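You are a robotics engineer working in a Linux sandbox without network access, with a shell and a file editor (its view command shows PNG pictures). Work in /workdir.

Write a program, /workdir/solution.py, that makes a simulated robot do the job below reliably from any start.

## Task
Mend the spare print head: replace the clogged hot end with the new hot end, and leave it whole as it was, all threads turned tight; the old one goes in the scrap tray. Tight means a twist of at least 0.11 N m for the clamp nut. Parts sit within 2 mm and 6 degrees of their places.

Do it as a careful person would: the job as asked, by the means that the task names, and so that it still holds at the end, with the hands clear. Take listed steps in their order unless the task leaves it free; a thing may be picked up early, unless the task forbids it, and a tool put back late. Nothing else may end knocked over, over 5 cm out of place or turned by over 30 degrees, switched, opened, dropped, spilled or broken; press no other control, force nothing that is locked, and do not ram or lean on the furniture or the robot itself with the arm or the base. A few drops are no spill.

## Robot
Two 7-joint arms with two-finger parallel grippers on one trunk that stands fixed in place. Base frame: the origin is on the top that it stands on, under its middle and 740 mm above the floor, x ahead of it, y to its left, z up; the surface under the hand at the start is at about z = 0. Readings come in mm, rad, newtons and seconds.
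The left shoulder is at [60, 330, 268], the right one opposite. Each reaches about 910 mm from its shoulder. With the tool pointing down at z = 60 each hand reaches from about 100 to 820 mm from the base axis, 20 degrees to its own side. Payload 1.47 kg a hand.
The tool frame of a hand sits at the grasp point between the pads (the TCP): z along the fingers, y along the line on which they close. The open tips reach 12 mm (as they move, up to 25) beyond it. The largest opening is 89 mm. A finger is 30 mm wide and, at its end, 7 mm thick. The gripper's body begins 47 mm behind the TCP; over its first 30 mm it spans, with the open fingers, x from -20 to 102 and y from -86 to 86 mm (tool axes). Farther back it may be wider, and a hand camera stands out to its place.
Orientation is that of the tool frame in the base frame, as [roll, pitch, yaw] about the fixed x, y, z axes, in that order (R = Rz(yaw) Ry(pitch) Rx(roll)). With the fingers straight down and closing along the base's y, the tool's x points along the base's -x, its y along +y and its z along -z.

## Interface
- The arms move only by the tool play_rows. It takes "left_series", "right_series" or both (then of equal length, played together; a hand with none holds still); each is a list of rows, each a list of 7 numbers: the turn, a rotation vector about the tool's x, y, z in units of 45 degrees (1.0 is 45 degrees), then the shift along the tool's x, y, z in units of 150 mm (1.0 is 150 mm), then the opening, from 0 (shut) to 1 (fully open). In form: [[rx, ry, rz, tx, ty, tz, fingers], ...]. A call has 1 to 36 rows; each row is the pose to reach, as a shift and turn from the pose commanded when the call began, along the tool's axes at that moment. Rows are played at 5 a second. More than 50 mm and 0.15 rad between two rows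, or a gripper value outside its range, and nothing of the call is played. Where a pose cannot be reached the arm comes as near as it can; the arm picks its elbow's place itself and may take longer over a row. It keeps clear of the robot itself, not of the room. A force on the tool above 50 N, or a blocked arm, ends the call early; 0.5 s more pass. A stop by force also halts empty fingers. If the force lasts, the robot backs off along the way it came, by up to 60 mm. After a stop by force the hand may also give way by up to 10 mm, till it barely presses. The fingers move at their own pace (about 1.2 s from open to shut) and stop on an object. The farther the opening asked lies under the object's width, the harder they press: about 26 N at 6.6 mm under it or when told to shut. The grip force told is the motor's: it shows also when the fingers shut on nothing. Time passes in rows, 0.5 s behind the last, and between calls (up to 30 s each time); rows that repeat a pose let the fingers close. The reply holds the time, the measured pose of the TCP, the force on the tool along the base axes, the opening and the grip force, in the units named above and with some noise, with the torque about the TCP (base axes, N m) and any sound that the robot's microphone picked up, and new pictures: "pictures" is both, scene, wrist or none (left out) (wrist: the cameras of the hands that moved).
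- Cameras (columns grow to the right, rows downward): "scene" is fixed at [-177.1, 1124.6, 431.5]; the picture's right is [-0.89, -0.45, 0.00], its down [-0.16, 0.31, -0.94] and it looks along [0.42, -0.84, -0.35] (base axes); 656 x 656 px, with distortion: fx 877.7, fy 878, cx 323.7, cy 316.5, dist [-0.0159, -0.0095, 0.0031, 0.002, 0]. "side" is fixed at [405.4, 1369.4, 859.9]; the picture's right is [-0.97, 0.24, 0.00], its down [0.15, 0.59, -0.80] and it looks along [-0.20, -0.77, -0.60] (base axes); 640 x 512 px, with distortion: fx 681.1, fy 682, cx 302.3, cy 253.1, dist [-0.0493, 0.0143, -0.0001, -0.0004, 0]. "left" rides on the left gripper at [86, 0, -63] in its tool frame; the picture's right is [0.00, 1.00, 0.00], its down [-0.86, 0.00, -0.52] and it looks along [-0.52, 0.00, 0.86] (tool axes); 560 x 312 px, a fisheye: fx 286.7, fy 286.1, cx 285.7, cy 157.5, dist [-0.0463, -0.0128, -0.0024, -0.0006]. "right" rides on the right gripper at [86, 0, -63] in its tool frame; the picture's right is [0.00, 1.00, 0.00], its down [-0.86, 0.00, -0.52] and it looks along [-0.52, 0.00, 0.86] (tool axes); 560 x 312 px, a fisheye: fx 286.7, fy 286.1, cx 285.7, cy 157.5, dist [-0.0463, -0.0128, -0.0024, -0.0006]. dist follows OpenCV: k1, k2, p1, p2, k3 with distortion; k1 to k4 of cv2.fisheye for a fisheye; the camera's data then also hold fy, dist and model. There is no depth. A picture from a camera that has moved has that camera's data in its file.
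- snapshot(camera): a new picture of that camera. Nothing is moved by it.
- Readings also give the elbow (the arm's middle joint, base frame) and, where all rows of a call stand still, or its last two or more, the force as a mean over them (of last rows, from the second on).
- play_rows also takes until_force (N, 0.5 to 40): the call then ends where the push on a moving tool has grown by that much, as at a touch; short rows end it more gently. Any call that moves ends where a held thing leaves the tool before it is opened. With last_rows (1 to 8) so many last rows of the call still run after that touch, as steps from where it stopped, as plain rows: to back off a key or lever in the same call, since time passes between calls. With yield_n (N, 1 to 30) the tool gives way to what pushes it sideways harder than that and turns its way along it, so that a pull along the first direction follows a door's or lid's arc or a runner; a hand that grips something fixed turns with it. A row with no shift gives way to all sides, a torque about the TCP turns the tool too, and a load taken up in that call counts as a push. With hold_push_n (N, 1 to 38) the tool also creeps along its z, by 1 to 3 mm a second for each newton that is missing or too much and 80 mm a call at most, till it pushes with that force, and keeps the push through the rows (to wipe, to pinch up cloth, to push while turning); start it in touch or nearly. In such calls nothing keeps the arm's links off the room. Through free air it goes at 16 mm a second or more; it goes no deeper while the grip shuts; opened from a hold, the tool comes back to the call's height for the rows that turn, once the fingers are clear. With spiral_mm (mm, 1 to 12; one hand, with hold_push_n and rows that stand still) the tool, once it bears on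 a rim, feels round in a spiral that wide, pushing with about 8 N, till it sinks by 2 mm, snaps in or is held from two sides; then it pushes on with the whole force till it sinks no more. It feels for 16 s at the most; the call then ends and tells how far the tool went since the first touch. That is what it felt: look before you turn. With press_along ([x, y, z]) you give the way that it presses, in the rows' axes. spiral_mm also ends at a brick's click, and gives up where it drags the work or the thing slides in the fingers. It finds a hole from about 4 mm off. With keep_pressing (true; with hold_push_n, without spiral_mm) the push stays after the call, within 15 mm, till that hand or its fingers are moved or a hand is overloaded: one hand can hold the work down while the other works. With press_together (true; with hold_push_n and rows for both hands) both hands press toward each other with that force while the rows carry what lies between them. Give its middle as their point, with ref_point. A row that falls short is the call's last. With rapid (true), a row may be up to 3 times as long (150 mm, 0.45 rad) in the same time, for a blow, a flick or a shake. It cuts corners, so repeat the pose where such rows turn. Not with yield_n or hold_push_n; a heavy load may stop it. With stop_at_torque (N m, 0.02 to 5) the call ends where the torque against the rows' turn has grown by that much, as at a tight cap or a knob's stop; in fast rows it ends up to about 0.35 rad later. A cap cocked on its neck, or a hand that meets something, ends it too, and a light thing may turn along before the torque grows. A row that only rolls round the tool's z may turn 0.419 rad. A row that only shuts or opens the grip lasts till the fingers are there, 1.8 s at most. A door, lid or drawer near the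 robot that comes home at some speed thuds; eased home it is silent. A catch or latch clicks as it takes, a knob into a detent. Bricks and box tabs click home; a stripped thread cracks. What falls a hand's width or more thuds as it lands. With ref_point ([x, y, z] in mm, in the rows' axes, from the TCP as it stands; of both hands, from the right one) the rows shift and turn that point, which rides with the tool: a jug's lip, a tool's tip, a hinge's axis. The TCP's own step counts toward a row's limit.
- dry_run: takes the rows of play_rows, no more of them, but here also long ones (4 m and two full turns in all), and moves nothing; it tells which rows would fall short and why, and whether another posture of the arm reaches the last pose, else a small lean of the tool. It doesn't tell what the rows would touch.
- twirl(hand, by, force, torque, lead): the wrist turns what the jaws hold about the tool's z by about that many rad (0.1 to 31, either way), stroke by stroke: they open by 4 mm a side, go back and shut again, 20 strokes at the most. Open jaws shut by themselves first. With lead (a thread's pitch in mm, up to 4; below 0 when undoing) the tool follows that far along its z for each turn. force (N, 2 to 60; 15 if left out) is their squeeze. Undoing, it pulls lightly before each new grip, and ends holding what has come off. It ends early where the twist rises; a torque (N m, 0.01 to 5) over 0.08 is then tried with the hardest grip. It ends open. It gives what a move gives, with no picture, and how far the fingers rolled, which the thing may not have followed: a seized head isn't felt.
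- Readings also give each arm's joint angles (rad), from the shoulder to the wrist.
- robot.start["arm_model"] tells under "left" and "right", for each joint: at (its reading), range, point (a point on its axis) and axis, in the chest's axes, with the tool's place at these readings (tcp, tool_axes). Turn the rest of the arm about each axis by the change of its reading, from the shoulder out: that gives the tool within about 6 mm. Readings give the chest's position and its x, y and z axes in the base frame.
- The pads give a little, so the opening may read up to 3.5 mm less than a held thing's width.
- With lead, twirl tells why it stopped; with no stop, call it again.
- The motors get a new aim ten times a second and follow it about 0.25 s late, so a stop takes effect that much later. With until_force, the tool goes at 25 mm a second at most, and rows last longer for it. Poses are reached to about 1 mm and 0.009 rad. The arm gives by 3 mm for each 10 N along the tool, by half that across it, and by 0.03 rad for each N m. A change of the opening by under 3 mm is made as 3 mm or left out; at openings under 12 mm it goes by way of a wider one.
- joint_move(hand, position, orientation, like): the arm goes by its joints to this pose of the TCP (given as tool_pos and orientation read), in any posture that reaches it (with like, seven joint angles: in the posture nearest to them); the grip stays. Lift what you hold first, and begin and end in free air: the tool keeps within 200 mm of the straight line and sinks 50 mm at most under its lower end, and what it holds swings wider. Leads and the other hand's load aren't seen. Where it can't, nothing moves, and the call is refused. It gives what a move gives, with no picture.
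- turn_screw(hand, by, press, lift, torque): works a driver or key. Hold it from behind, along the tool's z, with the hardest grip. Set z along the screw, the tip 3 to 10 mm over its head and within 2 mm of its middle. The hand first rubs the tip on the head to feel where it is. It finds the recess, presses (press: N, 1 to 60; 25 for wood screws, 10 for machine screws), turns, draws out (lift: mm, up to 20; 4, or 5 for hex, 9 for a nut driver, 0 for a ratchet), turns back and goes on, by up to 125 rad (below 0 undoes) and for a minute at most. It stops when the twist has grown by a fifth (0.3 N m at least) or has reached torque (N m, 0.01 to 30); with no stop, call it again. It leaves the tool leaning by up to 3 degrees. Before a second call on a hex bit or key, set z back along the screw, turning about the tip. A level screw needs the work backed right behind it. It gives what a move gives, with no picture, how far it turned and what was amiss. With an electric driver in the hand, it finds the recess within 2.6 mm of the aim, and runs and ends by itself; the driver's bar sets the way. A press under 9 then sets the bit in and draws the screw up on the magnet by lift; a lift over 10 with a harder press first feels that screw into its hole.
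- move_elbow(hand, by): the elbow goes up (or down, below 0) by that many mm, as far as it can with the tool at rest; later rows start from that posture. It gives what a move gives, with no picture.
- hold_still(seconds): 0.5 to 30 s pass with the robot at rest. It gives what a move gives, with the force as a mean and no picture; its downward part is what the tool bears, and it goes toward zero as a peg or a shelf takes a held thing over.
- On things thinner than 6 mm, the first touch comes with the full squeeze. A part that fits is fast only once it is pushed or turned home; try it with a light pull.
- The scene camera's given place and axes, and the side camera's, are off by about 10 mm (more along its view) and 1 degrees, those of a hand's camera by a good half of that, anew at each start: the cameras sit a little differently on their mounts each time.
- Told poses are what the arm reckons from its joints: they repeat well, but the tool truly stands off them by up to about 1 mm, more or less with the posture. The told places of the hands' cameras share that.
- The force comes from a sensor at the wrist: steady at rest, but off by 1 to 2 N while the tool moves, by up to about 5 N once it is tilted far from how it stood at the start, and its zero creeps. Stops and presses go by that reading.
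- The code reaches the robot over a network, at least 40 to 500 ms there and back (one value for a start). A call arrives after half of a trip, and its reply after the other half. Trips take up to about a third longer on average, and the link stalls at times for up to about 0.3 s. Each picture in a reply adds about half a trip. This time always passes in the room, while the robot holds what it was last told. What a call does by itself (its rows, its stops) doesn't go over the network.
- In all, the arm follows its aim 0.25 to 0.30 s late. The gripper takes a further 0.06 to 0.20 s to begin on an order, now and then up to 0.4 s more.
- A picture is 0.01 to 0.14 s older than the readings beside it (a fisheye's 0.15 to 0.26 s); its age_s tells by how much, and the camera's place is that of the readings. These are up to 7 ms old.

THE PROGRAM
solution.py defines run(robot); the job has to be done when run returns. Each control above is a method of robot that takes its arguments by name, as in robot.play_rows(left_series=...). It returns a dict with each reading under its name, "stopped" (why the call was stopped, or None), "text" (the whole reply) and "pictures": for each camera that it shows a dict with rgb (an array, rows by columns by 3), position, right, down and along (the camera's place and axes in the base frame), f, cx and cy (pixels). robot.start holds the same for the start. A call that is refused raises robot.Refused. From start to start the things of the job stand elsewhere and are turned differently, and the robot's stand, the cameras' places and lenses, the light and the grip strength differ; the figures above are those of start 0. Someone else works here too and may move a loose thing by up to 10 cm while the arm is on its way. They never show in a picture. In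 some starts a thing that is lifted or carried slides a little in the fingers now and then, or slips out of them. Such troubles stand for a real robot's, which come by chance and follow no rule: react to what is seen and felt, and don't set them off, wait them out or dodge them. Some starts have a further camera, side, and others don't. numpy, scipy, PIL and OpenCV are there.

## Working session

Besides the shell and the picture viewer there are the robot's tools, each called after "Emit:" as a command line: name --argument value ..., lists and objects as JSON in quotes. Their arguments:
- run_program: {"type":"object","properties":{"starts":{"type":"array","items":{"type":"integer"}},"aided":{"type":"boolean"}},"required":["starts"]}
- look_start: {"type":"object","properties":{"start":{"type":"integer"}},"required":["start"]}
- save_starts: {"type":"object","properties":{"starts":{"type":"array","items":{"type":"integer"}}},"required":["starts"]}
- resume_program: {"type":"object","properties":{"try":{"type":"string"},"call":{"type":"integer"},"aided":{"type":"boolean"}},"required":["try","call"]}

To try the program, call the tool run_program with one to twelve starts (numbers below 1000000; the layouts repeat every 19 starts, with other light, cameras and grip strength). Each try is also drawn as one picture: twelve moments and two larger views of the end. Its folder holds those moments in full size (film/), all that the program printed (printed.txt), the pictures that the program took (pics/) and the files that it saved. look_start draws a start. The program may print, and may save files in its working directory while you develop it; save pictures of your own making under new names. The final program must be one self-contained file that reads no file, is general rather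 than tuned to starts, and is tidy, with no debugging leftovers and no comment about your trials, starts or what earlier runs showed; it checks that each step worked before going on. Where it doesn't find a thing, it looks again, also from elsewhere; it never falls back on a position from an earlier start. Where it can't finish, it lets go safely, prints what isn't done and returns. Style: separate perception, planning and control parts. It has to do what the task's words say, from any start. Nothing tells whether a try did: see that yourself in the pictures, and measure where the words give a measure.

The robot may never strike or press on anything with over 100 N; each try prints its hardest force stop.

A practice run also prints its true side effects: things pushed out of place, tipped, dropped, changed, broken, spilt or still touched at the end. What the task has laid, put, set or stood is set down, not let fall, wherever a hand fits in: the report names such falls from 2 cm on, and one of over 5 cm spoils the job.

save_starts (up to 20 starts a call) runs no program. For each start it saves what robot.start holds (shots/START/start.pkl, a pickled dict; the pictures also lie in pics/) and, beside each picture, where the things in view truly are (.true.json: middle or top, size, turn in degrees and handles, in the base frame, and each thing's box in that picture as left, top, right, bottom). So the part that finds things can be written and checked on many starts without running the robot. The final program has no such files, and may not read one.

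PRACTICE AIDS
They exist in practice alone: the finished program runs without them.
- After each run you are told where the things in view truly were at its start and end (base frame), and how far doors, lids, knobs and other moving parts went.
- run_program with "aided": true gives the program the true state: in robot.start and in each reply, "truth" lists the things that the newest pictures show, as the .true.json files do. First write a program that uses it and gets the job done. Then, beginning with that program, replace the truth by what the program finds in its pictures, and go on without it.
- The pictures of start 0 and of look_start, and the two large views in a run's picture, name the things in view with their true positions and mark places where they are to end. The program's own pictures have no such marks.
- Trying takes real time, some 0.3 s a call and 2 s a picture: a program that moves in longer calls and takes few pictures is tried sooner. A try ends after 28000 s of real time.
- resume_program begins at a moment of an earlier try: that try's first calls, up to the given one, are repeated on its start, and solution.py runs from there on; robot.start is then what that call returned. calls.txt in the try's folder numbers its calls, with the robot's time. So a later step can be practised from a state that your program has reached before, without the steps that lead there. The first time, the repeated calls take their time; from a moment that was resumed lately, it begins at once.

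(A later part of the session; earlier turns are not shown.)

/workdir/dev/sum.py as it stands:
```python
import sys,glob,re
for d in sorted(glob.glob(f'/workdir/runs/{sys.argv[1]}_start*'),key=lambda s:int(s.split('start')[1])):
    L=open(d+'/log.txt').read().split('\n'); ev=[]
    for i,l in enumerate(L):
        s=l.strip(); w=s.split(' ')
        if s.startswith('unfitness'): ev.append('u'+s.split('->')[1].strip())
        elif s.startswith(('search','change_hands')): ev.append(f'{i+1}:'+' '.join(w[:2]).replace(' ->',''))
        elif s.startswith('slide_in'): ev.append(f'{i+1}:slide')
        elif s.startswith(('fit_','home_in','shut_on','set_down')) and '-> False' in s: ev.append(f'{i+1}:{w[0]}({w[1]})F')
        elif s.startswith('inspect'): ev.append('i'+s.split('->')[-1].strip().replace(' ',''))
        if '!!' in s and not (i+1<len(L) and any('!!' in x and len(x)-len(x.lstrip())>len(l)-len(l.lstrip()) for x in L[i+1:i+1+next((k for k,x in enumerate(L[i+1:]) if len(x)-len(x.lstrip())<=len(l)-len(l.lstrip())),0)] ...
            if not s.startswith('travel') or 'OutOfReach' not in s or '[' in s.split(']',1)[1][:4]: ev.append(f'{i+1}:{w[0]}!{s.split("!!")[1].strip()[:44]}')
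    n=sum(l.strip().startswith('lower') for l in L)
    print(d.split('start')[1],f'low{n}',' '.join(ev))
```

Emit:
run_program --starts '[1,2,3,4,6,7,8,9,10,11,13,15]' --aided true

```text
start 1: the program ran to its end; ended at 95 s after 54 calls; force stops 0; side effects: none; picture: runs/021_start1/film.png
truly, at the start (base frame, mm): new hot end middle [196.0, 146.0, 11.0], turned 154.0 degrees; fan shroud middle [228.0, 370.0, 50.0], turned -90.0 degrees; clamp nut middle [253.0, 356.0, 70.0], turned -90.0 degrees; clogged hot end middle [209.0, 370.0, 44.0], turned -90.0 degrees; scrap top [230.0, 570.0, 4.0], turned -87.0 degrees; ball bearing middle [290.0, -14.0, 16.0], turned -90.0 degrees; scrap tray middle [230.0, 570.0, 13.0], turned -87.0 degrees; ball bearing middle [289.0, -48.0, 15.0], turned 0.0 degrees; ball bearing middle [289.0, -88.0, 15.0], turned 0.0 degrees; ball bearing middle [289.0, -128.0, 15.0], turned 0.0 degrees; leaflet middle [448.0, 431.0, 133.0], turned -101.0 degrees; leaflet middle [479.0, -280.0, 133.0], turned -90.0 degrees; axle pin middle [141.0, -30.0, 7.0], turned -170.0 degrees
truly, at the end (base frame, mm): new hot end middle [196.0, 146.0, 11.0], turned 154.0 degrees; fan shroud middle [228.0, 370.0, 50.0], turned -90.0 degrees; clamp nut middle [253.0, 356.0, 70.0], turned -90.0 degrees; clogged hot end middle [209.0, 370.0, 44.0], turned -90.0 degrees; scrap top [230.0, 570.0, 4.0], turned -87.0 degrees; leaflet middle [448.0, 431.0, 133.0], turned -101.0 degrees; scrap tray middle [230.0, 570.0, 13.0], turned -87.0 degrees
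Stopped: no clear posture for the arm. Not done: find the print head, the new hot end and the scrap tray; take off the clamp nut; take off the fan shroud; put the clogged hot end in the scrap tray; put in the new hot end; put on the fan shroud; put on the clamp nut and tighten it.
calls 54 pics 8 real 127 cpu 15

start 2: the program ran to its end; ended at 749 s after 385 calls; force stops 0; side effects: none; picture: runs/021_start2/film.png
truly, at the start (base frame, mm): new hot end middle [362.0, -245.0, 11.0], turned 88.0 degrees; fan shroud middle [112.0, -143.0, 50.0], turned -45.0 degrees; clamp nut middle [139.0, -135.0, 70.0], turned -45.0 degrees; clogged hot end middle [99.0, -156.0, 44.0], turned -45.0 degrees; scrap top [2.0, -187.0, 4.0], turned -92.0 degrees; leaflet middle [353.0, -9.0, 133.0], turned -46.0 degrees; ball bearing middle [427.0, -371.0, 16.0], turned -45.0 degrees; ball bearing middle [451.0, -395.0, 15.0], turned 45.0 degrees; axle pin middle [333.0, -487.0, 7.0], turned -125.0 degrees; ball bearing middle [479.0, -423.0, 15.0], turned 45.0 degrees; axle pin middle [376.0, -529.0, 7.0], turned -130.0 degrees; ball bearing middle [507.0, -452.0, 15.0], turned 45.0 degrees; axle pin middle [418.0, -572.0, 7.0], turned -135.0 degrees
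truly, at the end (base frame, mm): new hot end middle [117.0, -12.0, 11.0], turned -90.0 degrees; fan shroud middle [-108.0, -210.0, 19.0], turned -90.0 degrees; clamp nut middle [179.0, -70.0, 11.0], turned -58.0 degrees; clogged hot end middle [4.0, -191.0, 15.0], turned -62.0 degrees; scrap top [2.0, -187.0, 4.0], turned -92.0 degrees; leaflet middle [353.0, -9.0, 133.0], turned -46.0 degrees; scrap tray middle [2.0, -187.0, 13.0], turned -92.0 degrees; ball bearing middle [427.0, -371.0, 16.0], turned -45.0 degrees; ball bearing middle [451.0, -395.0, 15.0], turned 45.0 degrees
Stopped: the new hot end does not go into its place. Not done: put in the new hot end; put on the fan shroud; put on the clamp nut and tighten it.
calls 385 pics 49 real 917 cpu 83

start 3: the program ran to its end; ended at 399 s after 199 calls; force stops 0; side effects: none; picture: runs/021_start3/film.png
truly, at the start (base frame, mm): new hot end middle [305.0, 193.0, 11.0], turned -97.0 degrees; fan shroud middle [228.0, 370.0, 50.0], turned -90.0 degrees; clamp nut middle [253.0, 356.0, 70.0], turned -90.0 degrees; clogged hot end middle [209.0, 370.0, 44.0], turned -90.0 degrees; scrap top [230.0, 570.0, 4.0], turned -87.0 degrees; ball bearing middle [290.0, -14.0, 16.0], turned -90.0 degrees; ball bearing middle [289.0, -48.0, 15.0], turned 0.0 degrees; ball bearing middle [289.0, -88.0, 15.0], turned 0.0 degrees; scrap tray middle [230.0, 570.0, 13.0], turned -87.0 degrees; ball bearing middle [289.0, -128.0, 15.0], turned 0.0 degrees; leaflet middle [479.0, -280.0, 133.0], turned -90.0 degrees; axle pin middle [141.0, -30.0, 7.0], turned -170.0 degrees
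truly, at the end (base frame, mm): new hot end middle [305.0, 193.0, 11.0], turned -97.0 degrees; fan shroud middle [186.0, 281.0, 19.0], turned -109.0 degrees; clamp nut middle [319.0, 450.0, 11.0], turned 2.0 degrees; clogged hot end middle [210.0, 370.0, 44.0], turned -90.0 degrees; scrap top [230.0, 570.0, 4.0], turned -87.0 degrees; scrap tray middle [230.0, 570.0, 13.0], turned -87.0 degrees; leaflet middle [491.0, 418.0, 133.0], turned -92.0 degrees; ball bearing middle [290.0, -14.0, 16.0], turned -90.0 degrees; platter middle [260.0, -480.0, 11.0], turned -90.0 degrees; leaflet middle [479.0, -280.0, 133.0], turned -90.0 degrees; axle pin middle [141.0, -30.0, 7.0], turned -170.0 degrees; ball bearing middle [289.0, -48.0, 15.0], turned 0.0 degrees
Stopped: no clear way for the arm. Not done: take off the fan shroud; put the clogged hot end in the scrap tray; put in the new hot end; put on the fan shroud; put on the clamp nut and tighten it.
calls 199 pics 22 real 622 cpu 104

start 4: the program ran to its end; ended at 422 s after 193 calls; force stops 0; side effects: none; picture: runs/021_start4/film.png
truly, at the start (base frame, mm): new hot end middle [235.0, 264.0, 11.0], turned 48.0 degrees; fan shroud middle [228.0, 370.0, 50.0], turned -90.0 degrees; clamp nut middle [253.0, 356.0, 70.0], turned -90.0 degrees; clogged hot end middle [209.0, 370.0, 44.0], turned -90.0 degrees; scrap top [230.0, 570.0, 4.0], turned -87.0 degrees; ball bearing middle [290.0, -14.0, 16.0], turned -90.0 degrees; ball bearing middle [289.0, -48.0, 15.0], turned 0.0 degrees; ball bearing middle [289.0, -88.0, 15.0], turned 0.0 degrees; ball bearing middle [289.0, -128.0, 15.0], turned 0.0 degrees; axle pin middle [141.0, -30.0, 7.0], turned -170.0 degrees; leaflet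 middle [479.0, -280.0, 133.0], turned -90.0 degrees; axle pin middle [141.0, -90.0, 7.0], turned -175.0 degrees; scrap tray middle [230.0, 570.0, 13.0], turned -87.0 degrees; axle pin middle [142.0, -150.0, 7.0], turned -180.0 degrees; leaflet middle [413.0, 430.0, 133.0], turned -85.0 degrees
truly, at the end (base frame, mm): new hot end middle [234.0, 263.0, 11.0], turned 47.0 degrees; fan shroud middle [144.0, 257.0, 23.0], turned -9.0 degrees; clamp nut middle [121.0, 531.0, 11.0], turned 9.0 degrees; clogged hot end middle [210.0, 370.0, 44.0], turned -90.0 degrees; scrap top [230.0, 570.0, 4.0], turned -87.0 degrees; leaflet middle [413.0, 430.0, 133.0], turned -85.0 degrees; scrap tray middle [230.0, 570.0, 13.0], turned -87.0 degrees; ball bearing middle [290.0, -14.0, 16.0], turned -90.0 degrees; axle pin middle [141.0, -30.0, 7.0], turned -170.0 degrees; platter middle [260.0, -480.0, 11.0], turned -90.0 degrees; ball bearing middle [289.0, -48.0, 15.0], turned 0.0 degrees
Stopped: no clear way for the arm. Not done: take off the fan shroud; put the clogged hot end in the scrap tray; put in the new hot end; put on the fan shroud; put on the clamp nut and tighten it.
calls 193 pics 22 real 633 cpu 106

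start 6: the program ran to its end; ended at 455 s after 239 calls; force stops 0; side effects: none; picture: runs/021_start6/film.png
truly, at the start (base frame, mm): new hot end middle [307.0, -278.0, 11.0], turned 18.0 degrees; fan shroud middle [112.0, -72.0, 50.0], turned -45.0 degrees; clamp nut middle [139.0, -64.0, 70.0], turned -45.0 degrees; clogged hot end middle [99.0, -85.0, 44.0], turned -45.0 degrees; scrap top [35.0, -155.0, 4.0], turned 53.0 degrees; leaflet middle [340.0, 17.0, 133.0], turned -49.0 degrees; axle pin middle [333.0, -416.0, 7.0], turned -125.0 degrees; axle pin middle [376.0, -458.0, 7.0], turned -130.0 degrees; axle pin middle [418.0, -501.0, 7.0], turned -135.0 degrees; ball bearing middle [427.0, -300.0, 16.0], turned -45.0 degrees; ball bearing middle [451.0, -324.0, 15.0], turned 45.0 degrees; ball bearing middle [479.0, -353.0, 15.0], turned 45.0 degrees; ball bearing middle [507.0, -381.0, 15.0], turned 45.0 degrees; turntable base middle [559.0, -544.0, 30.0], turned -45.0 degrees
truly, at the end (base frame, mm): new hot end middle [307.0, -278.0, 11.0], turned 18.0 degrees; fan shroud middle [112.0, -72.0, 50.0], turned -45.0 degrees; clamp nut middle [239.0, -110.0, 11.0], turned -22.0 degrees; clogged hot end middle [99.0, -85.0, 44.0], turned -45.0 degrees; scrap top [35.0, -155.0, 4.0], turned 53.0 degrees; scrap tray middle [35.0, -155.0, 13.0], turned 53.0 degrees; leaflet middle [340.0, 17.0, 133.0], turned -49.0 degrees; ball bearing middle [427.0, -300.0, 16.0], turned -45.0 degrees; ball bearing middle [451.0, -324.0, 15.0], turned 45.0 degrees; axle pin middle [333.0, -416.0, 7.0], turned -125.0 degrees
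Stopped: the fan shroud does not get to its place. Not done: take off the fan shroud; put the clogged hot end in the scrap tray; put in the new hot end; put on the fan shroud; put on the clamp nut and tighten it.
calls 239 pics 25 real 620 cpu 84

start 7: the program ran to its end; ended at 911 s after 504 calls; force stops 0; side effects: none; picture: runs/021_start7/film.png
truly, at the start (base frame, mm): new hot end middle [40.0, 95.0, 11.0], turned 95.0 degrees; fan shroud middle [122.0, 80.0, 50.0], turned 90.0 degrees; clamp nut middle [97.0, 94.0, 70.0], turned 90.0 degrees; clogged hot end middle [141.0, 80.0, 44.0], turned 90.0 degrees; scrap top [120.0, -120.0, 4.0], turned 93.0 degrees; axle pin middle [209.0, 480.0, 7.0], turned 10.0 degrees; axle pin middle [209.0, 540.0, 7.0], turned 5.0 degrees; axle pin middle [209.0, 600.0, 7.0], turned 0.0 degrees
truly, at the end (base frame, mm): new hot end middle [141.0, 80.0, 44.0], turned 90.0 degrees; fan shroud middle [122.0, 80.0, 50.0], turned 90.0 degrees; clamp nut middle [97.0, 94.0, 70.0], turned 132.0 degrees; clogged hot end middle [121.0, -119.0, 15.0], turned -147.0 degrees; scrap top [120.0, -120.0, 4.0], turned 93.0 degrees; leaflet middle [-159.0, 147.0, 133.0], turned 91.0 degrees; scrap tray middle [120.0, -120.0, 13.0], turned 93.0 degrees; ball bearing middle [60.0, 464.0, 16.0], turned 90.0 degrees; axle pin middle [209.0, 600.0, 7.0], turned 0.0 degrees; ball bearing middle [61.0, 498.0, 15.0], turned 180.0 degrees; turntable base middle [140.0, 730.0, 30.0], turned 90.0 degrees; axle pin middle [209.0, 540.0, 7.0], turned 5.0 degrees; axle pin middle [209.0, 480.0, 7.0], turned 10.0 degrees
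calls 504 pics 65 real 1067 cpu 79

start 8: the program ran to its end; ended at 987 s after 500 calls; force stops 0; side effects: none; picture: runs/021_start8/film.png
truly, at the start (base frame, mm): new hot end middle [332.0, 197.0, 11.0], turned -133.0 degrees; fan shroud middle [228.0, 270.0, 50.0], turned -90.0 degrees; clamp nut middle [253.0, 256.0, 70.0], turned -90.0 degrees; clogged hot end middle [209.0, 270.0, 44.0], turned -90.0 degrees; scrap top [230.0, 470.0, 4.0], turned -87.0 degrees; ball bearing middle [290.0, -114.0, 16.0], turned -90.0 degrees; ball bearing middle [289.0, -148.0, 15.0], turned 0.0 degrees; leaflet middle [507.0, 354.0, 133.0], turned -88.0 degrees; ball bearing middle [289.0, -188.0, 15.0], turned 0.0 degrees; scrap tray middle [230.0, 470.0, 13.0], turned -87.0 degrees
truly, at the end (base frame, mm): new hot end middle [210.0, 270.0, 44.0], turned 90.0 degrees; fan shroud middle [228.0, 270.0, 50.0], turned -89.0 degrees; clamp nut middle [253.0, 256.0, 70.0], turned 138.0 degrees; clogged hot end middle [231.0, 470.0, 15.0], turned 3.0 degrees; scrap top [230.0, 470.0, 4.0], turned -87.0 degrees; scrap tray middle [230.0, 470.0, 13.0], turned -87.0 degrees; leaflet middle [507.0, 354.0, 133.0], turned -88.0 degrees
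calls 500 pics 66 real 1154 cpu 99

start 9: the program ran to its end; ended at 970 s after 500 calls; force stops 0; side effects: none; picture: runs/021_start9/film.png
truly, at the start (base frame, mm): new hot end middle [117.0, 197.0, 11.0], turned 85.0 degrees; fan shroud middle [228.0, 170.0, 50.0], turned -90.0 degrees; clamp nut middle [253.0, 156.0, 70.0], turned -90.0 degrees; clogged hot end middle [209.0, 170.0, 44.0], turned -90.0 degrees; scrap top [230.0, 370.0, 4.0], turned -87.0 degrees; leaflet middle [453.0, 274.0, 133.0], turned -75.0 degrees; scrap tray middle [230.0, 370.0, 13.0], turned -87.0 degrees; ball bearing middle [290.0, -214.0, 16.0], turned -90.0 degrees
truly, at the end (base frame, mm): new hot end middle [209.0, 170.0, 44.0], turned -90.0 degrees; fan shroud middle [228.0, 170.0, 50.0], turned -90.0 degrees; clamp nut middle [253.0, 156.0, 70.0], turned 85.0 degrees; clogged hot end middle [231.0, 356.0, 15.0], turned 3.0 degrees; scrap top [230.0, 370.0, 4.0], turned -87.0 degrees; leaflet middle [453.0, 274.0, 133.0], turned -75.0 degrees; scrap tray middle [230.0, 370.0, 13.0], turned -87.0 degrees
calls 500 pics 65 real 1160 cpu 108

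start 10: the program ran to its end; ended at 606 s after 305 calls; force stops 0; side effects: none; picture: runs/021_start10/film.png
truly, at the start (base frame, mm): new hot end middle [338.0, 214.0, 11.0], turned 96.0 degrees; fan shroud middle [228.0, 270.0, 50.0], turned -90.0 degrees; clamp nut middle [253.0, 256.0, 70.0], turned -90.0 degrees; clogged hot end middle [209.0, 270.0, 44.0], turned -90.0 degrees; scrap top [133.0, 184.0, 4.0], turned -102.0 degrees; leaflet middle [505.0, 291.0, 133.0], turned -89.0 degrees; ball bearing middle [290.0, -114.0, 16.0], turned -90.0 degrees; ball bearing middle [289.0, -148.0, 15.0], turned 0.0 degrees; ball bearing middle [289.0, -188.0, 15.0], turned 0.0 degrees; scrap tray middle [133.0, 184.0, 13.0], turned -102.0 degrees; ball bearing middle [289.0, -228.0, 15.0], turned 0.0 degrees; axle pin middle [141.0, -130.0, 7.0], turned -170.0 degrees
truly, at the end (base frame, mm): new hot end middle [338.0, 214.0, 11.0], turned 96.0 degrees; fan shroud middle [227.0, 274.0, 56.0], turned -82.0 degrees; clamp nut middle [320.0, 310.0, 11.0], turned -49.0 degrees; clogged hot end middle [209.0, 270.0, 44.0], turned -91.0 degrees; scrap top [133.0, 184.0, 4.0], turned -102.0 degrees; leaflet middle [505.0, 291.0, 133.0], turned -89.0 degrees; scrap tray middle [133.0, 184.0, 13.0], turned -102.0 degrees; leaflet middle [479.0, -380.0, 133.0], turned -90.0 degrees; platter middle [260.0, -580.0, 11.0], turned -90.0 degrees
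Stopped: no clear way for the arm. Not done: take off the fan shroud; put the clogged hot end in the scrap tray; put in the new hot end; put on the fan shroud; put on the clamp nut and tighten it.
calls 305 pics 28 real 700 cpu 104

start 11: the program ran to its end; ended at 335 s after 150 calls; force stops 0; side effects: none; picture: runs/021_start11/film.png
truly, at the start (base frame, mm): new hot end middle [238.0, 272.0, 11.0], turned -47.0 degrees; fan shroud middle [228.0, 370.0, 50.0], turned -90.0 degrees; clamp nut middle [253.0, 356.0, 70.0], turned -90.0 degrees; clogged hot end middle [209.0, 370.0, 44.0], turned -90.0 degrees; scrap top [230.0, 570.0, 4.0], turned -87.0 degrees; ball bearing middle [290.0, -14.0, 16.0], turned -90.0 degrees; ball bearing middle [289.0, -48.0, 15.0], turned 0.0 degrees; ball bearing middle [289.0, -88.0, 15.0], turned 0.0 degrees; ball bearing middle [289.0, -128.0, 15.0], turned 0.0 degrees; axle pin middle [141.0, -30.0, 7.0], turned -170.0 degrees; leaflet middle [479.0, -280.0, 133.0], turned -90.0 degrees; axle pin middle [141.0, -90.0, 7.0], turned -175.0 degrees; scrap tray middle [230.0, 570.0, 13.0], turned -87.0 degrees; axle pin middle [142.0, -150.0, 7.0], turned -180.0 degrees; leaflet middle [403.0, 442.0, 133.0], turned -90.0 degrees
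truly, at the end (base frame, mm): new hot end middle [238.0, 272.0, 11.0], turned -47.0 degrees; fan shroud middle [228.0, 370.0, 50.0], turned -90.0 degrees; clamp nut middle [253.0, 356.0, 75.0], turned -8.0 degrees; clogged hot end middle [209.0, 370.0, 44.0], turned -90.0 degrees; scrap top [230.0, 570.0, 4.0], turned -87.0 degrees; leaflet middle [403.0, 442.0, 133.0], turned -90.0 degrees; scrap tray middle [230.0, 570.0, 13.0], turned -87.0 degrees; platter middle [260.0, -480.0, 11.0], turned -90.0 degrees; leaflet middle [479.0, -280.0, 133.0], turned -90.0 degrees
Stopped: no clear way for the arm. Not done: take off the clamp nut; take off the fan shroud; put the clogged hot end in the scrap tray; put in the new hot end; put on the fan shroud; put on the clamp nut and tighten it.
calls 150 pics 18 real 491 cpu 80

start 13: the program ran to its end; ended at 693 s after 350 calls; force stops 0; side effects: none; picture: runs/021_start13/film.png
truly, at the start (base frame, mm): new hot end middle [274.0, 343.0, 11.0], turned 47.0 degrees; fan shroud middle [228.0, 270.0, 50.0], turned -90.0 degrees; clamp nut middle [253.0, 256.0, 70.0], turned -90.0 degrees; clogged hot end middle [209.0, 270.0, 44.0], turned -90.0 degrees; scrap top [230.0, 470.0, 4.0], turned -87.0 degrees; leaflet middle [467.0, 298.0, 133.0], turned -81.0 degrees; scrap tray middle [230.0, 470.0, 13.0], turned -87.0 degrees; ball bearing middle [290.0, -114.0, 16.0], turned -90.0 degrees; ball bearing middle [289.0, -148.0, 15.0], turned 0.0 degrees; ball bearing middle [289.0, -188.0, 15.0], turned 0.0 degrees; ball bearing middle [289.0, -228.0, 15.0], turned 0.0 degrees
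truly, at the end (base frame, mm): new hot end middle [274.0, 343.0, 11.0], turned 47.0 degrees; fan shroud middle [312.0, 130.0, 19.0], turned -89.0 degrees; clamp nut middle [318.0, 210.0, 11.0], turned -81.0 degrees; clogged hot end middle [347.0, 3.0, 11.0], turned 83.0 degrees; scrap top [230.0, 470.0, 4.0], turned -87.0 degrees; leaflet middle [467.0, 298.0, 133.0], turned -81.0 degrees; scrap tray middle [230.0, 470.0, 13.0], turned -87.0 degrees; leaflet middle [479.0, -380.0, 133.0], turned -90.0 degrees; ball bearing middle [290.0, -114.0, 16.0], turned -90.0 degrees; ball bearing middle [289.0, -148.0, 15.0], turned 0.0 degrees; platter middle [260.0, -580.0, 11.0], turned -90.0 degrees; axle pin middle [141.0, -130.0, 7.0], turned -170.0 degrees
Stopped: the clogged hot end does not get into the tray. Not done: put the clogged hot end in the scrap tray; put in the new hot end; put on the fan shroud; put on the clamp nut and tighten it.
calls 350 pics 44 real 811 cpu 90

start 15: the program ran to its end; ended at 786 s after 415 calls; force stops 0; side effects: none; picture: runs/021_start15/film.png
truly, at the start (base frame, mm): new hot end middle [237.0, 64.0, 11.0], turned -5.0 degrees; fan shroud middle [122.0, 80.0, 50.0], turned 90.0 degrees; clamp nut middle [97.0, 94.0, 70.0], turned 90.0 degrees; clogged hot end middle [141.0, 80.0, 44.0], turned 90.0 degrees; scrap top [120.0, -120.0, 4.0], turned 93.0 degrees; axle pin middle [209.0, 480.0, 7.0], turned 10.0 degrees; axle pin middle [209.0, 540.0, 7.0], turned 5.0 degrees
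truly, at the end (base frame, mm): new hot end middle [141.0, 80.0, 44.0], turned 90.0 degrees; fan shroud middle [122.0, 80.0, 50.0], turned 90.0 degrees; clamp nut middle [97.0, 94.0, 70.0], turned -66.0 degrees; clogged hot end middle [117.0, -107.0, 15.0], turned -177.0 degrees; scrap top [120.0, -120.0, 4.0], turned 93.0 degrees; leaflet middle [-164.0, 58.0, 133.0], turned 90.0 degrees; scrap tray middle [120.0, -120.0, 13.0], turned 93.0 degrees; ball bearing middle [60.0, 464.0, 16.0], turned 90.0 degrees
calls 415 pics 48 real 913 cpu 68
```

```bash
cd /workdir; python3 dev/sum.py 021
```

```text
1 low0 uinf uinf 37:change_hands 
2 low12 u5.34 u15.92 18:change_hands  220:fit_hot_end(new_end)F i[0.22,0.12,-0.57,13.88,-1.74,-0.11] i[-0.52,0.26,-1.15,5.97,-1.59,-0.03] i[1.02,0.15,2.31,-0.49,-0.71,0.61] 283:insert!Trouble('the new hot end does not go into it 290:slide 302:slide 314:slide 325:slide 336:slide 348:slide 359:slide
3 low1 u13.52 u16.57 15:change_hands  167:travel!OutOfReach('no clear way for the arm') 168:change_hands  171:travel!OutOfReach('no clear way for the arm') 175:travel!OutOfReach('no clear way for the arm')
4 low1 u19.13 uinf 14:change_hands  165:travel!OutOfReach('no clear way for the arm') 166:change_hands  169:travel!OutOfReach('no clear way for the arm') 173:travel!OutOfReach('no clear way for the arm')
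6 low1 uinf uinf 16:change_hands  154:travel!OutOfReach('no clear posture for the arm') 155:change_hands  172:travel!OutOfReach('no clear posture for the arm') 173:change_hands  176:travel!OutOfReach('no clear posture for the arm') 177:change_hands  180:travel!OutOfReach('no clear posture for the arm') 181:change_hands  184:travel!OutOfReach('no clear posture for the arm') 185:change_hands  188:travel!OutOfReach('no clear posture for the arm') 189:change_hands 
7 low7 u9.84 u15.25 16:change_hands  205:travel!OutOfReach('no clear way for the arm') 206:change_hands  238:fit_hot_end(new_end)F i[-0.06,-0.04,-0.57,-14.03,-1.05,-0.17] i[0.87,-0.1,2.1,1.15,-1.07,-0.01] 293:slide i[0.35,-0.1,-0.11,85.52,-1.25,-0.15] i[-0.3,-0.28,-0.77,-27.88,-1.01,1.11] i[0.46,0.05,0.99,3.3,0.65,-0.14] i[-0.07,0.01,-0.6,-0.74,-1.04,0.47] i[0.09,0.34,0.34,0.65,0.04,-0.08] i[0.07,0.0,0.11,0.36,0.97,-0.0]
8 low7 u15.15 u16.15 13:change_hands  215:travel!OutOfReach('no clear way for the arm') 216:change_hands  250:home_in(new_end)F 254:search new_end i[-0.22,-0.15,-1.6,84.96,-1.96,0.1] i[0.16,0.25,0.86,-39.74,0.14,-0.59] i[-0.24,0.15,-0.02,-18.19,0.82,0.96] i[0.53,0.18,1.2,2.38,0.35,0.37] i[1.2,-0.01,0.09,0.03,-2.14,0.25] i[-0.01,-0.01,-0.1,-0.28,-0.16,0.0]
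9 low7 u14.21 u15.63 13:change_hands  190:travel!OutOfReach('no clear way for the arm') 191:change_hands  271:slide i[-0.36,0.19,-1.03,3.24,-1.8,-0.2] i[0.05,-0.07,-0.76,-4.74,-2.05,0.01] i[-0.19,0.3,-1.06,5.63,-2.04,-0.6] i[-0.0,-0.07,-1.02,-4.95,-2.39,-0.77] i[-0.45,0.06,-1.17,0.42,-1.96,0.01] i[0.63,0.11,0.32,0.47,-0.65,-0.25] i[-0.0,0.03,-0.17,-0.31,0.24,-0.0]
10 low1 u18.27 u1.68 15:change_hands  153:travel!OutOfReach('no clear posture for the arm') 154:change_hands  171:travel!OutOfReach('no clear way for the arm') 173:change_hands  176:travel!OutOfReach('no clear posture for the arm') 177:change_hands  180:travel!OutOfReach('no clear way for the arm') 182:change_hands  185:travel!OutOfReach('no clear posture for the arm') 186:change_hands  202:travel!OutOfReach('no clear way for the arm') 203:change_hands  206:travel!OutOfReach('no clear way for the arm') 210:travel!OutOfReach('no clear way for the arm')
11 low0 u19.16 uinf 14:change_hands  140:travel!OutOfReach('no clear way for the arm') 141:change_hands  144:travel!OutOfReach('no clear way for the arm') 148:travel!OutOfReach('no clear way for the arm')
13 low11 u23.17 u22.10 14:change_hands  191:travel!OutOfReach('no clear posture for the arm') 192:change_hands  236:scrap!Trouble('the clogged hot end does not get in 241:set_down(clogged_end)F 250:set_down(clogged_end)F 259:set_down(clogged_end)F 268:set_down(clogged_end)F 277:set_down(clogged_end)F 286:set_down(clogged_end)F 296:set_down(clogged_end)F 305:lower!Slipped('the clogged hot end slipped out of 
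15 low6 u5.88 u12.75 15:change_hands  i[-0.32,-0.46,-0.62,-3.83,-1.22,0.92] i[0.09,0.18,-0.79,3.66,-2.19,0.27] i[-0.6,-0.12,-1.22,0.76,-1.63,-0.51] i[0.45,0.02,0.42,0.19,-0.31,0.05] i[0.02,-0.01,-0.09,-0.32,0.59,-0.0]
```

```bash
cd /workdir && cat > dev/lg.sh <<'EOF'
#!/bin/sh
# lg.sh RUNDIR [from] [to] : log without joint angles
sed -n "${2:-1},${3:-\$}p" /workdir/runs/$1/log.txt | sed '/^ *#/s/ q \[[^]]*\]//; s/ Mz [-0-9.]*//; s/(left hand)//; s/(right hand)//; s/stopped in row/STOP/; s/travel \[\[.*\]\]\]/travel ../' | cut -c1-170
EOF
dev/lg.sh 021_start1 1 45 | grep -v "travel .12" ; dev/lg.sh 021_start3 1 16 | grep -v "travel .12";  dev/lg.sh 021_start3 152 176
```

```text
get_ready  !! OutOfReach('no clear posture for the arm')
 survey  -> None [(375.34 -280.12 0.00 | 0.0 0.0 0.4),(534.09 419.83 0.00 | 0.0 0.0 171.4)]
  #1 t2 p4 [68.4, 730.1, 330.4] yaw 180 w 88.8 F [0.1, -0.2, 0.3] head pan, tilt: [0.911, 1.112] err [0.0, -0.3, 0.4]
  #2 t3 p3 [454.9, 82.5, 330.0] yaw -180 w 88.8 F [-0.1, 0.0, 0.1] head pan, tilt: [0.911, 1.112] err [-0.2, -0.6, 0.0]
   #3 t5 j0 [427.8, -24.3, 339.1] yaw 179 w 88.8 F [-0.1, 0.1, 0.2] head pan, tilt: [0.911, 1.112] err [-0.3, 0.0, -0.0]
   #4 t6 j0 [381.3, -110.3, 371.2] yaw -180 w 88.8 F [-0.2, 0.6, 0.4] head pan, tilt: [0.911, 1.112] err [0.3, -0.3, -0.4]
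   #7 t11 j0 [205.0, -109.9, 371.4] yaw -150 w 88.8 F [0.1, 0.5, 0.9] head pan, tilt: [0.911, 1.112] err [-0.5, -0.4, -0.2]
   #10 t14 j0 [342.1, -197.1, 374.4] yaw 166 w 88.8 F [-0.4, 0.4, 0.6] head pan, tilt: [0.911, 1.112] err [0.1, -0.5, -0.2]
   #11 t17 j0 [421.2, -364.5, 371.6] yaw 120 w 88.8 F [0.2, 0.1, 0.4] head pan, tilt: [0.911, 1.112] err [0.7, 1.0, -0.0]
   #14 t21 j0 [414.2, -380.1, 364.8] yaw 90 w 88.8 F [0.2, 0.0, 0.1] head pan, tilt: [0.911, 1.112] err [-0.3, 0.3, 0.1]
   #15 t23 j0 [407.8, -398.0, 359.8] yaw 64 w 88.8 F [0.3, 0.2, 0.3] head pan, tilt: [0.911, 1.112] err [-0.3, -0.7, 0.4]
   #16 t24 j0 [401.7, -414.6, 355.9] yaw 41 w 88.8 F [0.0, 0.5, 0.5] head pan, tilt: [0.911, 1.112] err [-0.2, 0.1, 0.3]
   #17 t26 j0 [395.7, -432.6, 353.5] yaw 15 w 88.8 F [-0.1, 0.3, 0.1] head pan, tilt: [0.911, 1.112] err [-0.2, -0.2, 0.2]
   #18 t27 j0 [390.0, -450.1, 352.2] yaw -15 w 88.8 F [0.2, 0.2, 0.4] head pan, tilt: [0.911, 1.112] err [-0.2, 0.3, -0.3]
   #19 t29 j0 [384.5, -469.4, 353.2] yaw -44 w 88.8 F [-0.2, 0.6, 0.7] head pan, tilt: [0.911, 1.112] err [-0.2, -0.9, -0.1]
   #20 t31 j0 [379.2, -486.8, 355.2] yaw -70 w 88.8 F [-0.1, 0.3, 0.4] head pan, tilt: [0.911, 1.112] err [-0.3, -0.2, -0.4]
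   #21 t32 j0 [374.3, -504.8, 359.2] yaw -94 w 88.8 F [-0.6, 0.1, 0.3] head pan, tilt: [0.911, 1.112] err [-0.2, -0.3, -0.2]
   #22 t34 j0 [369.7, -522.2, 364.5] yaw -120 w 88.8 F [-0.2, 0.3, 0.5] head pan, tilt: [0.911, 1.112] err [-0.2, -0.0, -0.3]
   #23 t35 j0 [365.8, -539.7, 371.0] yaw -150 w 88.8 F [-0.2, 0.3, 0.8] head pan, tilt: [0.911, 1.112] err [0.3, -0.2, -0.6]
   #26 t40 j0 [312.1, 602.4, 419.8] yaw 150 w 88.8 F [0.3, -0.2, -0.1] head pan, tilt: [0.911, 1.112] err [-1.7, 0.8, 0.0]
   #27 t41 j0 [419.2, 332.8, 437.7] yaw 120 w 88.8 F [0.4, -0.1, 0.4] head pan, tilt: [0.911, 1.112] err [-1.4, -0.5, -0.0]
   #28 t44 j0 [340.3, 70.0, 371.8] yaw 90 w 88.8 F [-0.1, 0.1, 0.1] head pan, tilt: [0.911, 1.112] err [0.3, 1.0, 0.2]
   #31 t48 j0 [191.5, 94.7, 371.5] yaw 120 w 88.8 F [0.3, 0.1, 0.2] head pan, tilt: [0.911, 1.112] err [1.0, 0.2, -0.1]
   #34 t53 j0 [310.5, 180.4, 373.0] yaw 107 w 88.8 F [0.1, 0.2, 0.2] head pan, tilt: [0.911, 1.112] err [-0.6, -0.4, 0.2]
   #35 t54 j0 [399.3, 288.7, 371.4] yaw 90 w 88.8 F [-0.2, -0.1, -0.1] head pan, tilt: [0.911, 1.112] err [-0.7, -0.3, -0.2]
   #38 t59 j0 [350.8, 523.5, 371.4] yaw 120 w 88.8 F [-0.1, 0.2, 0.0] head pan, tilt: [0.911, 1.112] err [0.3, -1.0, -0.2]
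 unfitness  -> inf 
 unfitness  -> inf 
 change_hands  !! OutOfReach('no clear posture for the arm')
  travel [96] -> 49 q [-0.78, -0.19, 0.68, 1.64, 0.12, 1.66, 1.47]
   #41 t71 j0 [481.7, 328.0, 420.7] yaw 90 w 88.8 F [-0.1, -0.4, 0.2] head pan, tilt: [0.911, 1.112] err [1.6, -2.0, 0.7]
  calibrate print_head !! OutOfReach('no clear posture for the arm')
   travel [36] !! OutOfReach('no clear posture for the arm')
withdraw  -> None 
 travel [36] -> 15 q [1.41, 0.97, -0.23, 0.66, 0.27, 1.29, -0.32]
  #42 t74 j0 [388.7, -497.1, 379.7] yaw -112 w 88.8 F [-0.3, 0.2, 0.3] head pan, tilt: [0.911, 1.112] err [0.0, 0.3, 0.3]
  #43 t76 j0 [405.6, -452.4, 389.7] yaw -79 w 88.8 F [-0.4, 0.0, 0.4] head pan, tilt: [0.911, 1.112] err [-0.1, 0.1, 0.0]
get_ready  -> None 
 survey  -> None [(389.92 420.42 0.00 | 0.0 0.0 -1.7),(372.37 -282.04 0.00 | 0.0 0.0 -0.6)]
  #1 t2 p3 [68.3, 730.3, 330.3] yaw 180 w 88.8 F [0.0, 0.2, 0.0]  err [0.0, -0.1, 0.3]
  #2 t3 p3 [462.0, 22.1, 330.1] yaw 180 w 88.8 F [0.1, -0.2, 0.1]  err [-0.4, -0.3, 0.1]
 unfitness  -> 13.52 
 unfitness  -> 16.57 
 change_hands  -> None 
  travel [96] -> 46 q [-0.99, -0.58, 0.3, 1.98, 0.16, 1.72, 2.42]
  #177 t338 p4 [317.6, 449.7, 140.2] yaw -180 w 30.4 F [0.0, 0.3, 0.1]  err [-0.9, -0.2, 0.2]
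  #178 t340 p2 [317.6, 449.8, 140.1] yaw -180 w 58.4 F [-0.1, 0.3, 0.2]  err [-0.9, -0.1, 0.1]
  travel .. [print_head] -> 0 q [0.81, -0.65, -0.7, 2.76, 2.64, -0.96, -2.62]
  home_in fan_shroud (-14.00 -0.00 37.00 | 180.0 0.0 0.0) -> True 
   sight_head pic20 -> (229.73 369.85 -0.06 | -0.0 -0.0 -0.2) 
   #191 t357 p3 {'until': 8}[215.3, 370.0, 102.7] yaw 0 w 58.4 F [0.0, 0.2, 0.2]  err [-0.4, 0.1, -0.2]
   sight_head pic21 -> (229.79 369.69 0.04 | -0.0 -0.0 0.1) 
   #194 t360 p2 {'until': 8}[214.9, 369.6, 79.8] yaw 0 w 58.4 F [0.3, 0.3, 0.1]  err [-0.9, -0.1, -0.2]
   #195 t363 p10 {'until': 5}[215.7, 369.6, 68.2] yaw 0 w 58.4 F [0.2, 0.3, 0.2]  err [-0.1, -0.1, 0.2]
  shut_on fan_shroud -> True 
   #196 t365 p2 [215.7, 369.5, 68.2] yaw 0 w 44.1 F [0.3, 0.2, 0.3]  err [-0.1, -0.2, 0.2]
  #197 t367 p8 {'until': 15}[215.5, 369.8, 87.7] yaw 0 w 44.1 F [0.2, 0.4, -0.3]  err [-0.3, 0.1, -0.3]
  #198 t368 p4 [215.9, 369.7, 140.0] yaw 0 w 44.1 F [0.2, 0.4, -0.3]  err [0.1, 0.0, 0.0]
 park fan_shroud !! OutOfReach('no clear way for the arm')
  carry_over fan_shroud [240] !! OutOfReach('no clear way for the arm')
   travel [240] [] !! OutOfReach('no clear way for the arm')
 change_hands  !! OutOfReach('no clear way for the arm')
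  park fan_shroud !! OutOfReach('no clear way for the arm')
   carry_over fan_shroud [240] !! OutOfReach('no clear way for the arm')
    travel [240] [] !! OutOfReach('no clear way for the arm')
withdraw  -> None 
 park fan_shroud !! OutOfReach('no clear way for the arm')
  carry_over fan_shroud [240] !! OutOfReach('no clear way for the arm')
   travel [240] [] !! OutOfReach('no clear way for the arm')
 #199 t399 p2 [215.8, 369.7, 139.8] yaw 0 w 54.0 F [0.1, 0.5, -0.1]  err [0.0, 0.0, -0.2]
```

```bash
cd /workdir && sed -i 's/; s\/travel/; \/ j0 .*head pan\/d; s\/head pan, tilt: [^]]*]\/\/; s\/travel/' dev/lg.sh && for s in 2 3 4 6 7 8 9 10 11 13 15; do echo $s $(sed -n 2p runs/021_start$s/log.txt | cut -c17-); done; dev/lg.sh 021_start10 136 172 | grep -v "travel .36\|spot"; dev/lg.sh 021_start13 232 250;  dev/lg.sh 021_start13 296 325
```

```text
2 [(284.90 -77.20 0.00 | 0.0 0.0 44.3),(677.07 -493.50 0.00 | 0.0 0.0 43.3)]
3 [(389.92 420.42 0.00 | 0.0 0.0 -1.7),(372.37 -282.04 0.00 | 0.0 0.0 -0.6)]
4 [(384.89 -283.13 0.00 | 0.0 0.0 -0.6),(319.11 418.42 0.00 | 0.0 0.0 3.9)]
6 [(262.97 -43.29 0.00 | 0.0 0.0 40.8),(677.35 -427.38 0.00 | 0.0 0.0 45.3),(395.16 212.28 0.00 | 0.0 0.0 47.0)]
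7 [(-68.65 149.28 0.00 | 0.0 0.0 179.7)]
8 [(379.31 -380.77 0.00 | 0.0 0.0 0.2),(410.10 352.53 0.00 | 0.0 0.0 2.3),(-48.22 -516.39 0.00 | 0.0 0.0 174.1)]
9 [(361.00 249.11 0.00 | 0.0 0.0 14.8),(382.11 -482.13 0.00 | 0.0 0.0 0.3)]
10 [(406.37 290.21 0.00 | 0.0 0.0 0.6),(381.26 -379.38 0.00 | 0.0 0.0 0.2)]
11 [(303.63 441.20 0.00 | 0.0 0.0 0.3),(378.94 -282.94 0.00 | 0.0 0.0 -0.1)]
13 [(375.93 -377.75 0.00 | 0.0 0.0 0.5),(366.47 278.82 0.00 | 0.0 0.0 8.6)]
15 [(-66.09 57.35 0.00 | 0.0 0.0 179.8)]
  #156 t314 p14 {'until': 7}[253.3, 256.1, 112.6] yaw -151 w 21.2 F [0.1, 0.1, 0.3]  err [0.1, 0.1, -0.3]
  #157 t316 p3 [253.4, 255.9, 139.8] yaw -151 w 21.2 F [0.2, 0.1, -0.1]  err [0.2, -0.1, -0.2]
 park clamp_nut -> True 
  carry_over clamp_nut [240] -> [(320.00 310.00 0.00 | 0.0 0.0 180.0),pic18] 
   travel [240] [] -> 116 q [1.23, 0.92, -0.1, 0.92, 0.08, 1.31, -1.99]
   measure_held pic18 -> True [-0.52, -0.23, 3.84, 0.01, -0.38, -0.02] sup 0.65
  set_down clamp_nut (320.00 310.00 0.00 | 0.0 0.0 180.0) -> True 
   lower (319.25 309.76 34.65 | 180.0 0.4 -180.0) 5 2 -> -0.05 
    #162 t327 p6 {'until': 6}[319.2, 309.6, 39.5] yaw 180 w 21.2 F [0.1, 0.1, 0.3]  err [-0.0, -0.2, -0.2]
    #163 t330 p13 {'until': 3.5}[319.2, 310.1, 34.6] yaw 180 w 21.2 F [0.0, 0.0, 1.1] STOP 13 : force err [-0.0, 0.3, 1.9]
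   #164 t332 p2 [319.2, 310.2, 34.6] yaw 180 w 30.4 F [0.1, 0.2, 0.4]  err [-0.0, 0.4, 0.0]
   #165 t334 p7 [319.2, 310.3, 79.7] yaw 180 w 30.4 F [0.5, 0.2, 0.3]  err [-0.0, 0.5, 0.1]
shift_part fan_shroud  !! OutOfReach('no clear way for the arm')
 pick fan_shroud !! OutOfReach('no clear posture for the arm')
  #168 t337 p4 [319.2, 309.8, 139.9] yaw 180 w 30.4 F [-0.1, 0.0, -0.2]  err [-0.0, 0.0, -0.1]
  #169 t339 p2 [319.2, 309.8, 139.8] yaw 180 w 58.4 F [0.3, 0.2, 0.0]  err [-0.0, 0.0, -0.2]
  travel .. [print_head] !! OutOfReach('no clear posture for the arm')
 change_hands  -> None 
  travel [96] -> 93 q [0.62, -0.3, -0.93, 1.66, -0.24, 1.66, -1.88]
  calibrate fan_shroud -> None (85.14 -0.32 -57.49 | -31.2 0.3 89.8)
 pick fan_shroud !! OutOfReach('no clear way for the arm')
  #213 t403 p2 [272.6, 292.7, 156.1] yaw 60 w 58.0 F [0.3, 0.1, -0.3]  err [0.2, -0.1, -0.0]
  travel .. [print_head] !! OutOfReach('no clear way for the arm')
   #214 joint_move REFUSED it found no way there; nothing moved
  shut_on clogged_end -> True 
   #279 t526 p2 [118.6, 149.8, 31.5] yaw 0 w 21.6 F [0.1, 0.0, -0.5]  err [-0.3, -0.7, -0.0]
  #280 t528 p8 {'until': 15}[118.8, 150.1, 51.6] yaw 0 w 21.6 F [-0.1, 0.1, -1.2]  err [-0.1, -0.4, 0.1]
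  #281 t530 p5 [118.8, 150.7, 140.1] yaw 0 w 21.6 F [0.2, 0.0, -1.0]  err [-0.1, 0.2, 0.1]
 scrap clogged_end !! Trouble('the clogged hot end does not get into the tray')
  carry_over clogged_end [36] [scrap_tray] -> [(230.75 470.11 14.76 | 0.0 0.0 92.4),pic36] 
   travel [36] [scrap_tray] -> 0 q [-0.57, -0.86, -0.13, 2.98, -0.11, 1.03, 1.02]
   measure_held pic36 -> True [0.94, -0.25, 0.24, -0.0, 0.68, 0.14] sup 0.56
  spot pic36  [[,(230.58 470.51 121.04 | 0.1 0.8 92.5)]] -> S (229.93 469.46 0.00 | 0.0 0.0 92.9) sup 0.73
  set_down clogged_end (229.93 469.46 14.76 | 0.0 0.0 92.9) -> False 
   lower (229.74 468.28 34.00 | -180.0 -0.7 92.7) 5 2 -> 3.10 
    #288 t548 p6 {'until': 6}[229.3, 468.1, 39.0] yaw 92 w 21.6 F [0.2, -0.1, -0.1]  err [-0.4, -0.2, -0.0]
    #289 t550 p13 {'until': 3.5}[230.0, 467.7, 37.1] yaw 92 w 21.6 F [0.3, 0.2, 0.1] STOP 6 : force err [0.3, -0.6, 5.1]
  carry_over clogged_end [36] [scrap_tray] -> [(229.93 469.46 14.76 | 0.0 0.0 92.9),pic37] 
   travel [36] [scrap_tray] -> 0 q [-0.58, -0.88, -0.11, 2.99, -0.11, 1.03, 1.02]
    #290 t552 p6 [229.8, 467.8, 140.1] yaw 92 w 21.6 F [0.2, -0.1, -0.3]  err [0.1, -0.5, 0.1]
   measure_held pic37 -> True [0.99, -0.28, 0.38, -0.0, 0.93, 0.2] sup 0.57
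  spot pic37  [[,(229.94 469.07 120.79 | -0.0 0.4 92.7)]] -> S (230.03 469.84 0.00 | 0.0 0.0 92.8) sup 0.76
  set_down clogged_end (230.03 469.84 14.76 | 0.0 0.0 92.8) -> False 
  set_down clogged_end (100.00 110.00 10.76 | 0.0 0.0 135.0) -> False 
   lower (100.43 109.15 31.10 | -180.0 -0.6 134.7) 5 2 -> 2.90 
    #334 t664 p6 {'until': 6}[101.0, 109.6, 36.6] yaw 135 w 21.6 F [0.3, 0.2, 0.1]  err [0.6, 0.4, 0.5]
    #335 t666 p13 {'until': 3.5}[100.8, 109.2, 34.0] yaw 135 w 21.6 F [0.4, 0.2, 0.7] STOP 7 : force err [0.4, 0.0, 4.9]
  carry_over clogged_end [240] -> [(300.00 30.00 10.76 | 0.0 0.0 0.0),pic43] 
   travel [240] [] -> 48 q [2.3, -0.72, -1.31, 2.44, -0.82, 1.09, 1.52]
    #336 t668 p6 [100.5, 109.7, 140.3] yaw 135 w 21.6 F [0.2, 0.0, -0.3]  err [0.1, 0.5, 0.3]
   measure_held pic43 -> True [0.0, -0.06, -3.23, -0.0, 0.1, 0.33] sup 0.56
  set_down clogged_end (300.00 30.00 10.76 | 0.0 0.0 0.0) !! Slipped('the clogged hot end slipped out of the fingers')
   lower (299.96 30.06 33.48 | -180.0 -0.1 -0.3) 5 2 !! Slipped('the clogged hot end slipped out of the fingers')
    #346 t685 p6 {'until': 6}[299.9, 30.6, 102.2] yaw -0 w 0.0 F [0.1, 0.2, 0.3] STOP 2 : the held thing left the tool err [-0.1, 0.5, 63.7]
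 #347 t687 p2 [299.9, 30.5, 102.1] yaw -0 w 9.9 F [0.3, 0.1, 0.4]  err [0.0, -0.1, -0.1]
 #348 t688 p3 [299.9, 30.3, 140.1] yaw -0 w 9.9 F [0.1, 0.2, 0.3]  err [0.0, -0.3, 0.1]
 travel [36] -> 11 q [1.56, -1.23, -0.83, 2.62, -0.76, 1.6, 0.66]
```

```bash
cd /workdir && cat > dev/tr.py <<'EOF'
import sys,pickle
def tr(r,name):
    D=pickle.load(open(f'/workdir/runs/{r}/pics.pkl','rb')); last=None; out=[]
    for k,l in enumerate(D['pics']):
        for t in l['truth'] or []:
            if t['name']==name:
                s='%s y%d t%d'%(','.join('%d'%v for v in t['centre']),t['yaw'],t['tilt'])
                if s!=last: out.append(f'{k}:{s}')
                last=s
    print(r,name,' | '.join(out))
for r in sys.argv[2:]: tr(r,{'n':'new hot end','o':'clogged hot end','s':'fan shroud','u':'clamp nut'}[sys.argv[1]])
EOF
python3 dev/tr.py n 021_start2 021_start7 021_start8 021_start9 021_start15;  python3 dev/tr.py o 021_start13; dev/lg.sh 021_start9 278 296
```

```text
021_start2 new hot end 0:362,-245,11 y88 t0 | 28:99,-155,119 y-45 t13 | 29:98,-156,72 y-45 t13 | 30:99,-156,44 y-45 t14 | 33:98,-156,44 y-45 t5 | 36:98,-156,44 y-45 t1 | 39:98,-156,120 y-45 t1 | 40:98,-156,72 y-45 t3 | 41:97,-158,71 y-44 t4 | 42:96,-158,70 y-44 t3 | 43:96,-158,70 y-44 t4 | 44:97,-159,70 y-44 t4 | 45:96,-159,71 y-44 t4 | 46:95,-157,70 y-44 t4 | 47:118,-10,121 y-90 t4 | 48:117,-12,11 y-90 t10
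021_start7 new hot end 0:40,95,11 y95 t0 | 35:140,81,119 y90 t13 | 36:140,80,73 y90 t13 | 37:141,80,44 y90 t13 | 40:141,80,44 y90 t2 | 43:141,81,120 y90 t1 | 44:141,80,72 y90 t1 | 45:141,80,44 y90 t0 | 48:141,80,44 y90 t28 | 51:140,80,44 y90 t2 | 54:141,80,44 y90 t1
021_start8 new hot end 0:332,197,11 y-133 t0 | 30:300,110,121 y-135 t0 | 31:302,111,11 y-135 t11 | 39:323,13,11 y47 t163 | 44:209,270,120 y90 t164 | 45:210,270,73 y91 t164 | 46:210,270,44 y90 t166 | 49:209,270,44 y90 t141 | 52:210,270,44 y90 t164 | 55:210,270,44 y90 t178
021_start9 new hot end 0:117,197,11 y85 t0 | 40:210,170,121 y-90 t1 | 41:211,170,74 y-90 t2 | 42:209,170,44 y-90 t1 | 45:210,170,44 y-90 t5 | 48:209,170,44 y-90 t2 | 51:209,170,44 y-90 t6 | 54:209,170,44 y-90 t1
021_start15 new hot end 0:237,64,11 y-5 t0 | 29:140,80,120 y90 t0 | 30:139,81,74 y90 t3 | 31:140,80,44 y90 t1 | 34:141,80,44 y90 t5 | 37:141,80,44 y90 t0
021_start13 clogged hot end 0:209,270,44 y-90 t0 | 26:119,150,121 y-90 t0 | 27:120,155,11 y-90 t23 | 36:231,471,119 y3 t35 | 37:230,469,119 y2 t35 | 40:230,470,120 y2 t35 | 41:230,470,119 y2 t35 | 42:101,109,118 y44 t34 | 43:301,31,116 y-91 t34
    sight_head pic42 -> (229.94 169.65 0.69 | -0.0 0.0 -0.2) 
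  travel [6] [print_head] -> 0 q [0.22, 0.58, 1.2, 1.96, -0.63, 1.02, 1.71]
   #321 t622 p3 [208.9, 170.4, 140.5] yaw -0 w 34.3 F [0.7, -0.1, 0.3]  err [-0.8, 0.2, 0.5]
  home_in new_end (0.00 -0.59 20.99 | -178.4 0.0 0.0) -> True 
   sight_head pic43 -> (229.75 169.87 0.13 | -0.0 0.0 -0.2) 
   #325 t628 p3 {'until': 8}[209.7, 169.1, 100.3] yaw -0 w 34.3 F [0.5, 0.2, 0.5]  err [0.3, -0.3, 0.2]
   sight_head pic44 -> (230.20 169.66 0.31 | 0.0 0.0 -0.2) 
   #328 t631 p2 {'until': 8}[209.3, 169.3, 76.7] yaw -0 w 34.3 F [0.6, 0.1, 0.2]  err [-0.5, 0.2, -0.6]
   #329 t633 p9 {'until': 5}[209.6, 169.5, 65.5] yaw -0 w 34.3 F [0.6, -0.1, 0.4]  err [-0.2, 0.4, 0.2]
  shut_on new_end -> True 
   #330 t635 p2 [209.6, 169.5, 65.6] yaw -0 w 22.1 F [0.5, -0.3, 0.3]  err [-0.2, 0.4, 0.3]
  #331 t636 p3 [209.8, 170.0, 65.6] yaw -0 w 22.1 F [0.7, 0.5, 0.5]  err [0.0, -0.3, 0.3]
  #332 t638 p2 [209.8, 170.0, 65.6] yaw -0 w 33.6 F [0.6, 0.1, 0.5]  err [0.0, -0.3, 0.3]
  inspect new_end -> [0.05, -0.07, -0.76, -4.74, -2.05, 0.01] 
   #333 t640 p5 [209.6, 171.1, 95.5] yaw -0 w 33.6 F [0.6, 0.0, 0.2]  err [-0.2, 0.8, 0.2]
   sight_head pic45 -> (230.12 170.01 0.23 | -0.0 -0.0 -0.3) 
  travel [6] [print_head] -> 0 q [0.33, 0.57, 1.11, 1.89, -0.58, 1.1, 1.68]
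   #336 t643 p3 [209.1, 170.0, 140.2] yaw -0 w 33.6 F [0.6, 0.0, 0.3]  err [-0.7, -0.3, 0.2]
  home_in new_end (-0.00 0.87 20.98 | 177.6 0.0 0.0) -> True 
```

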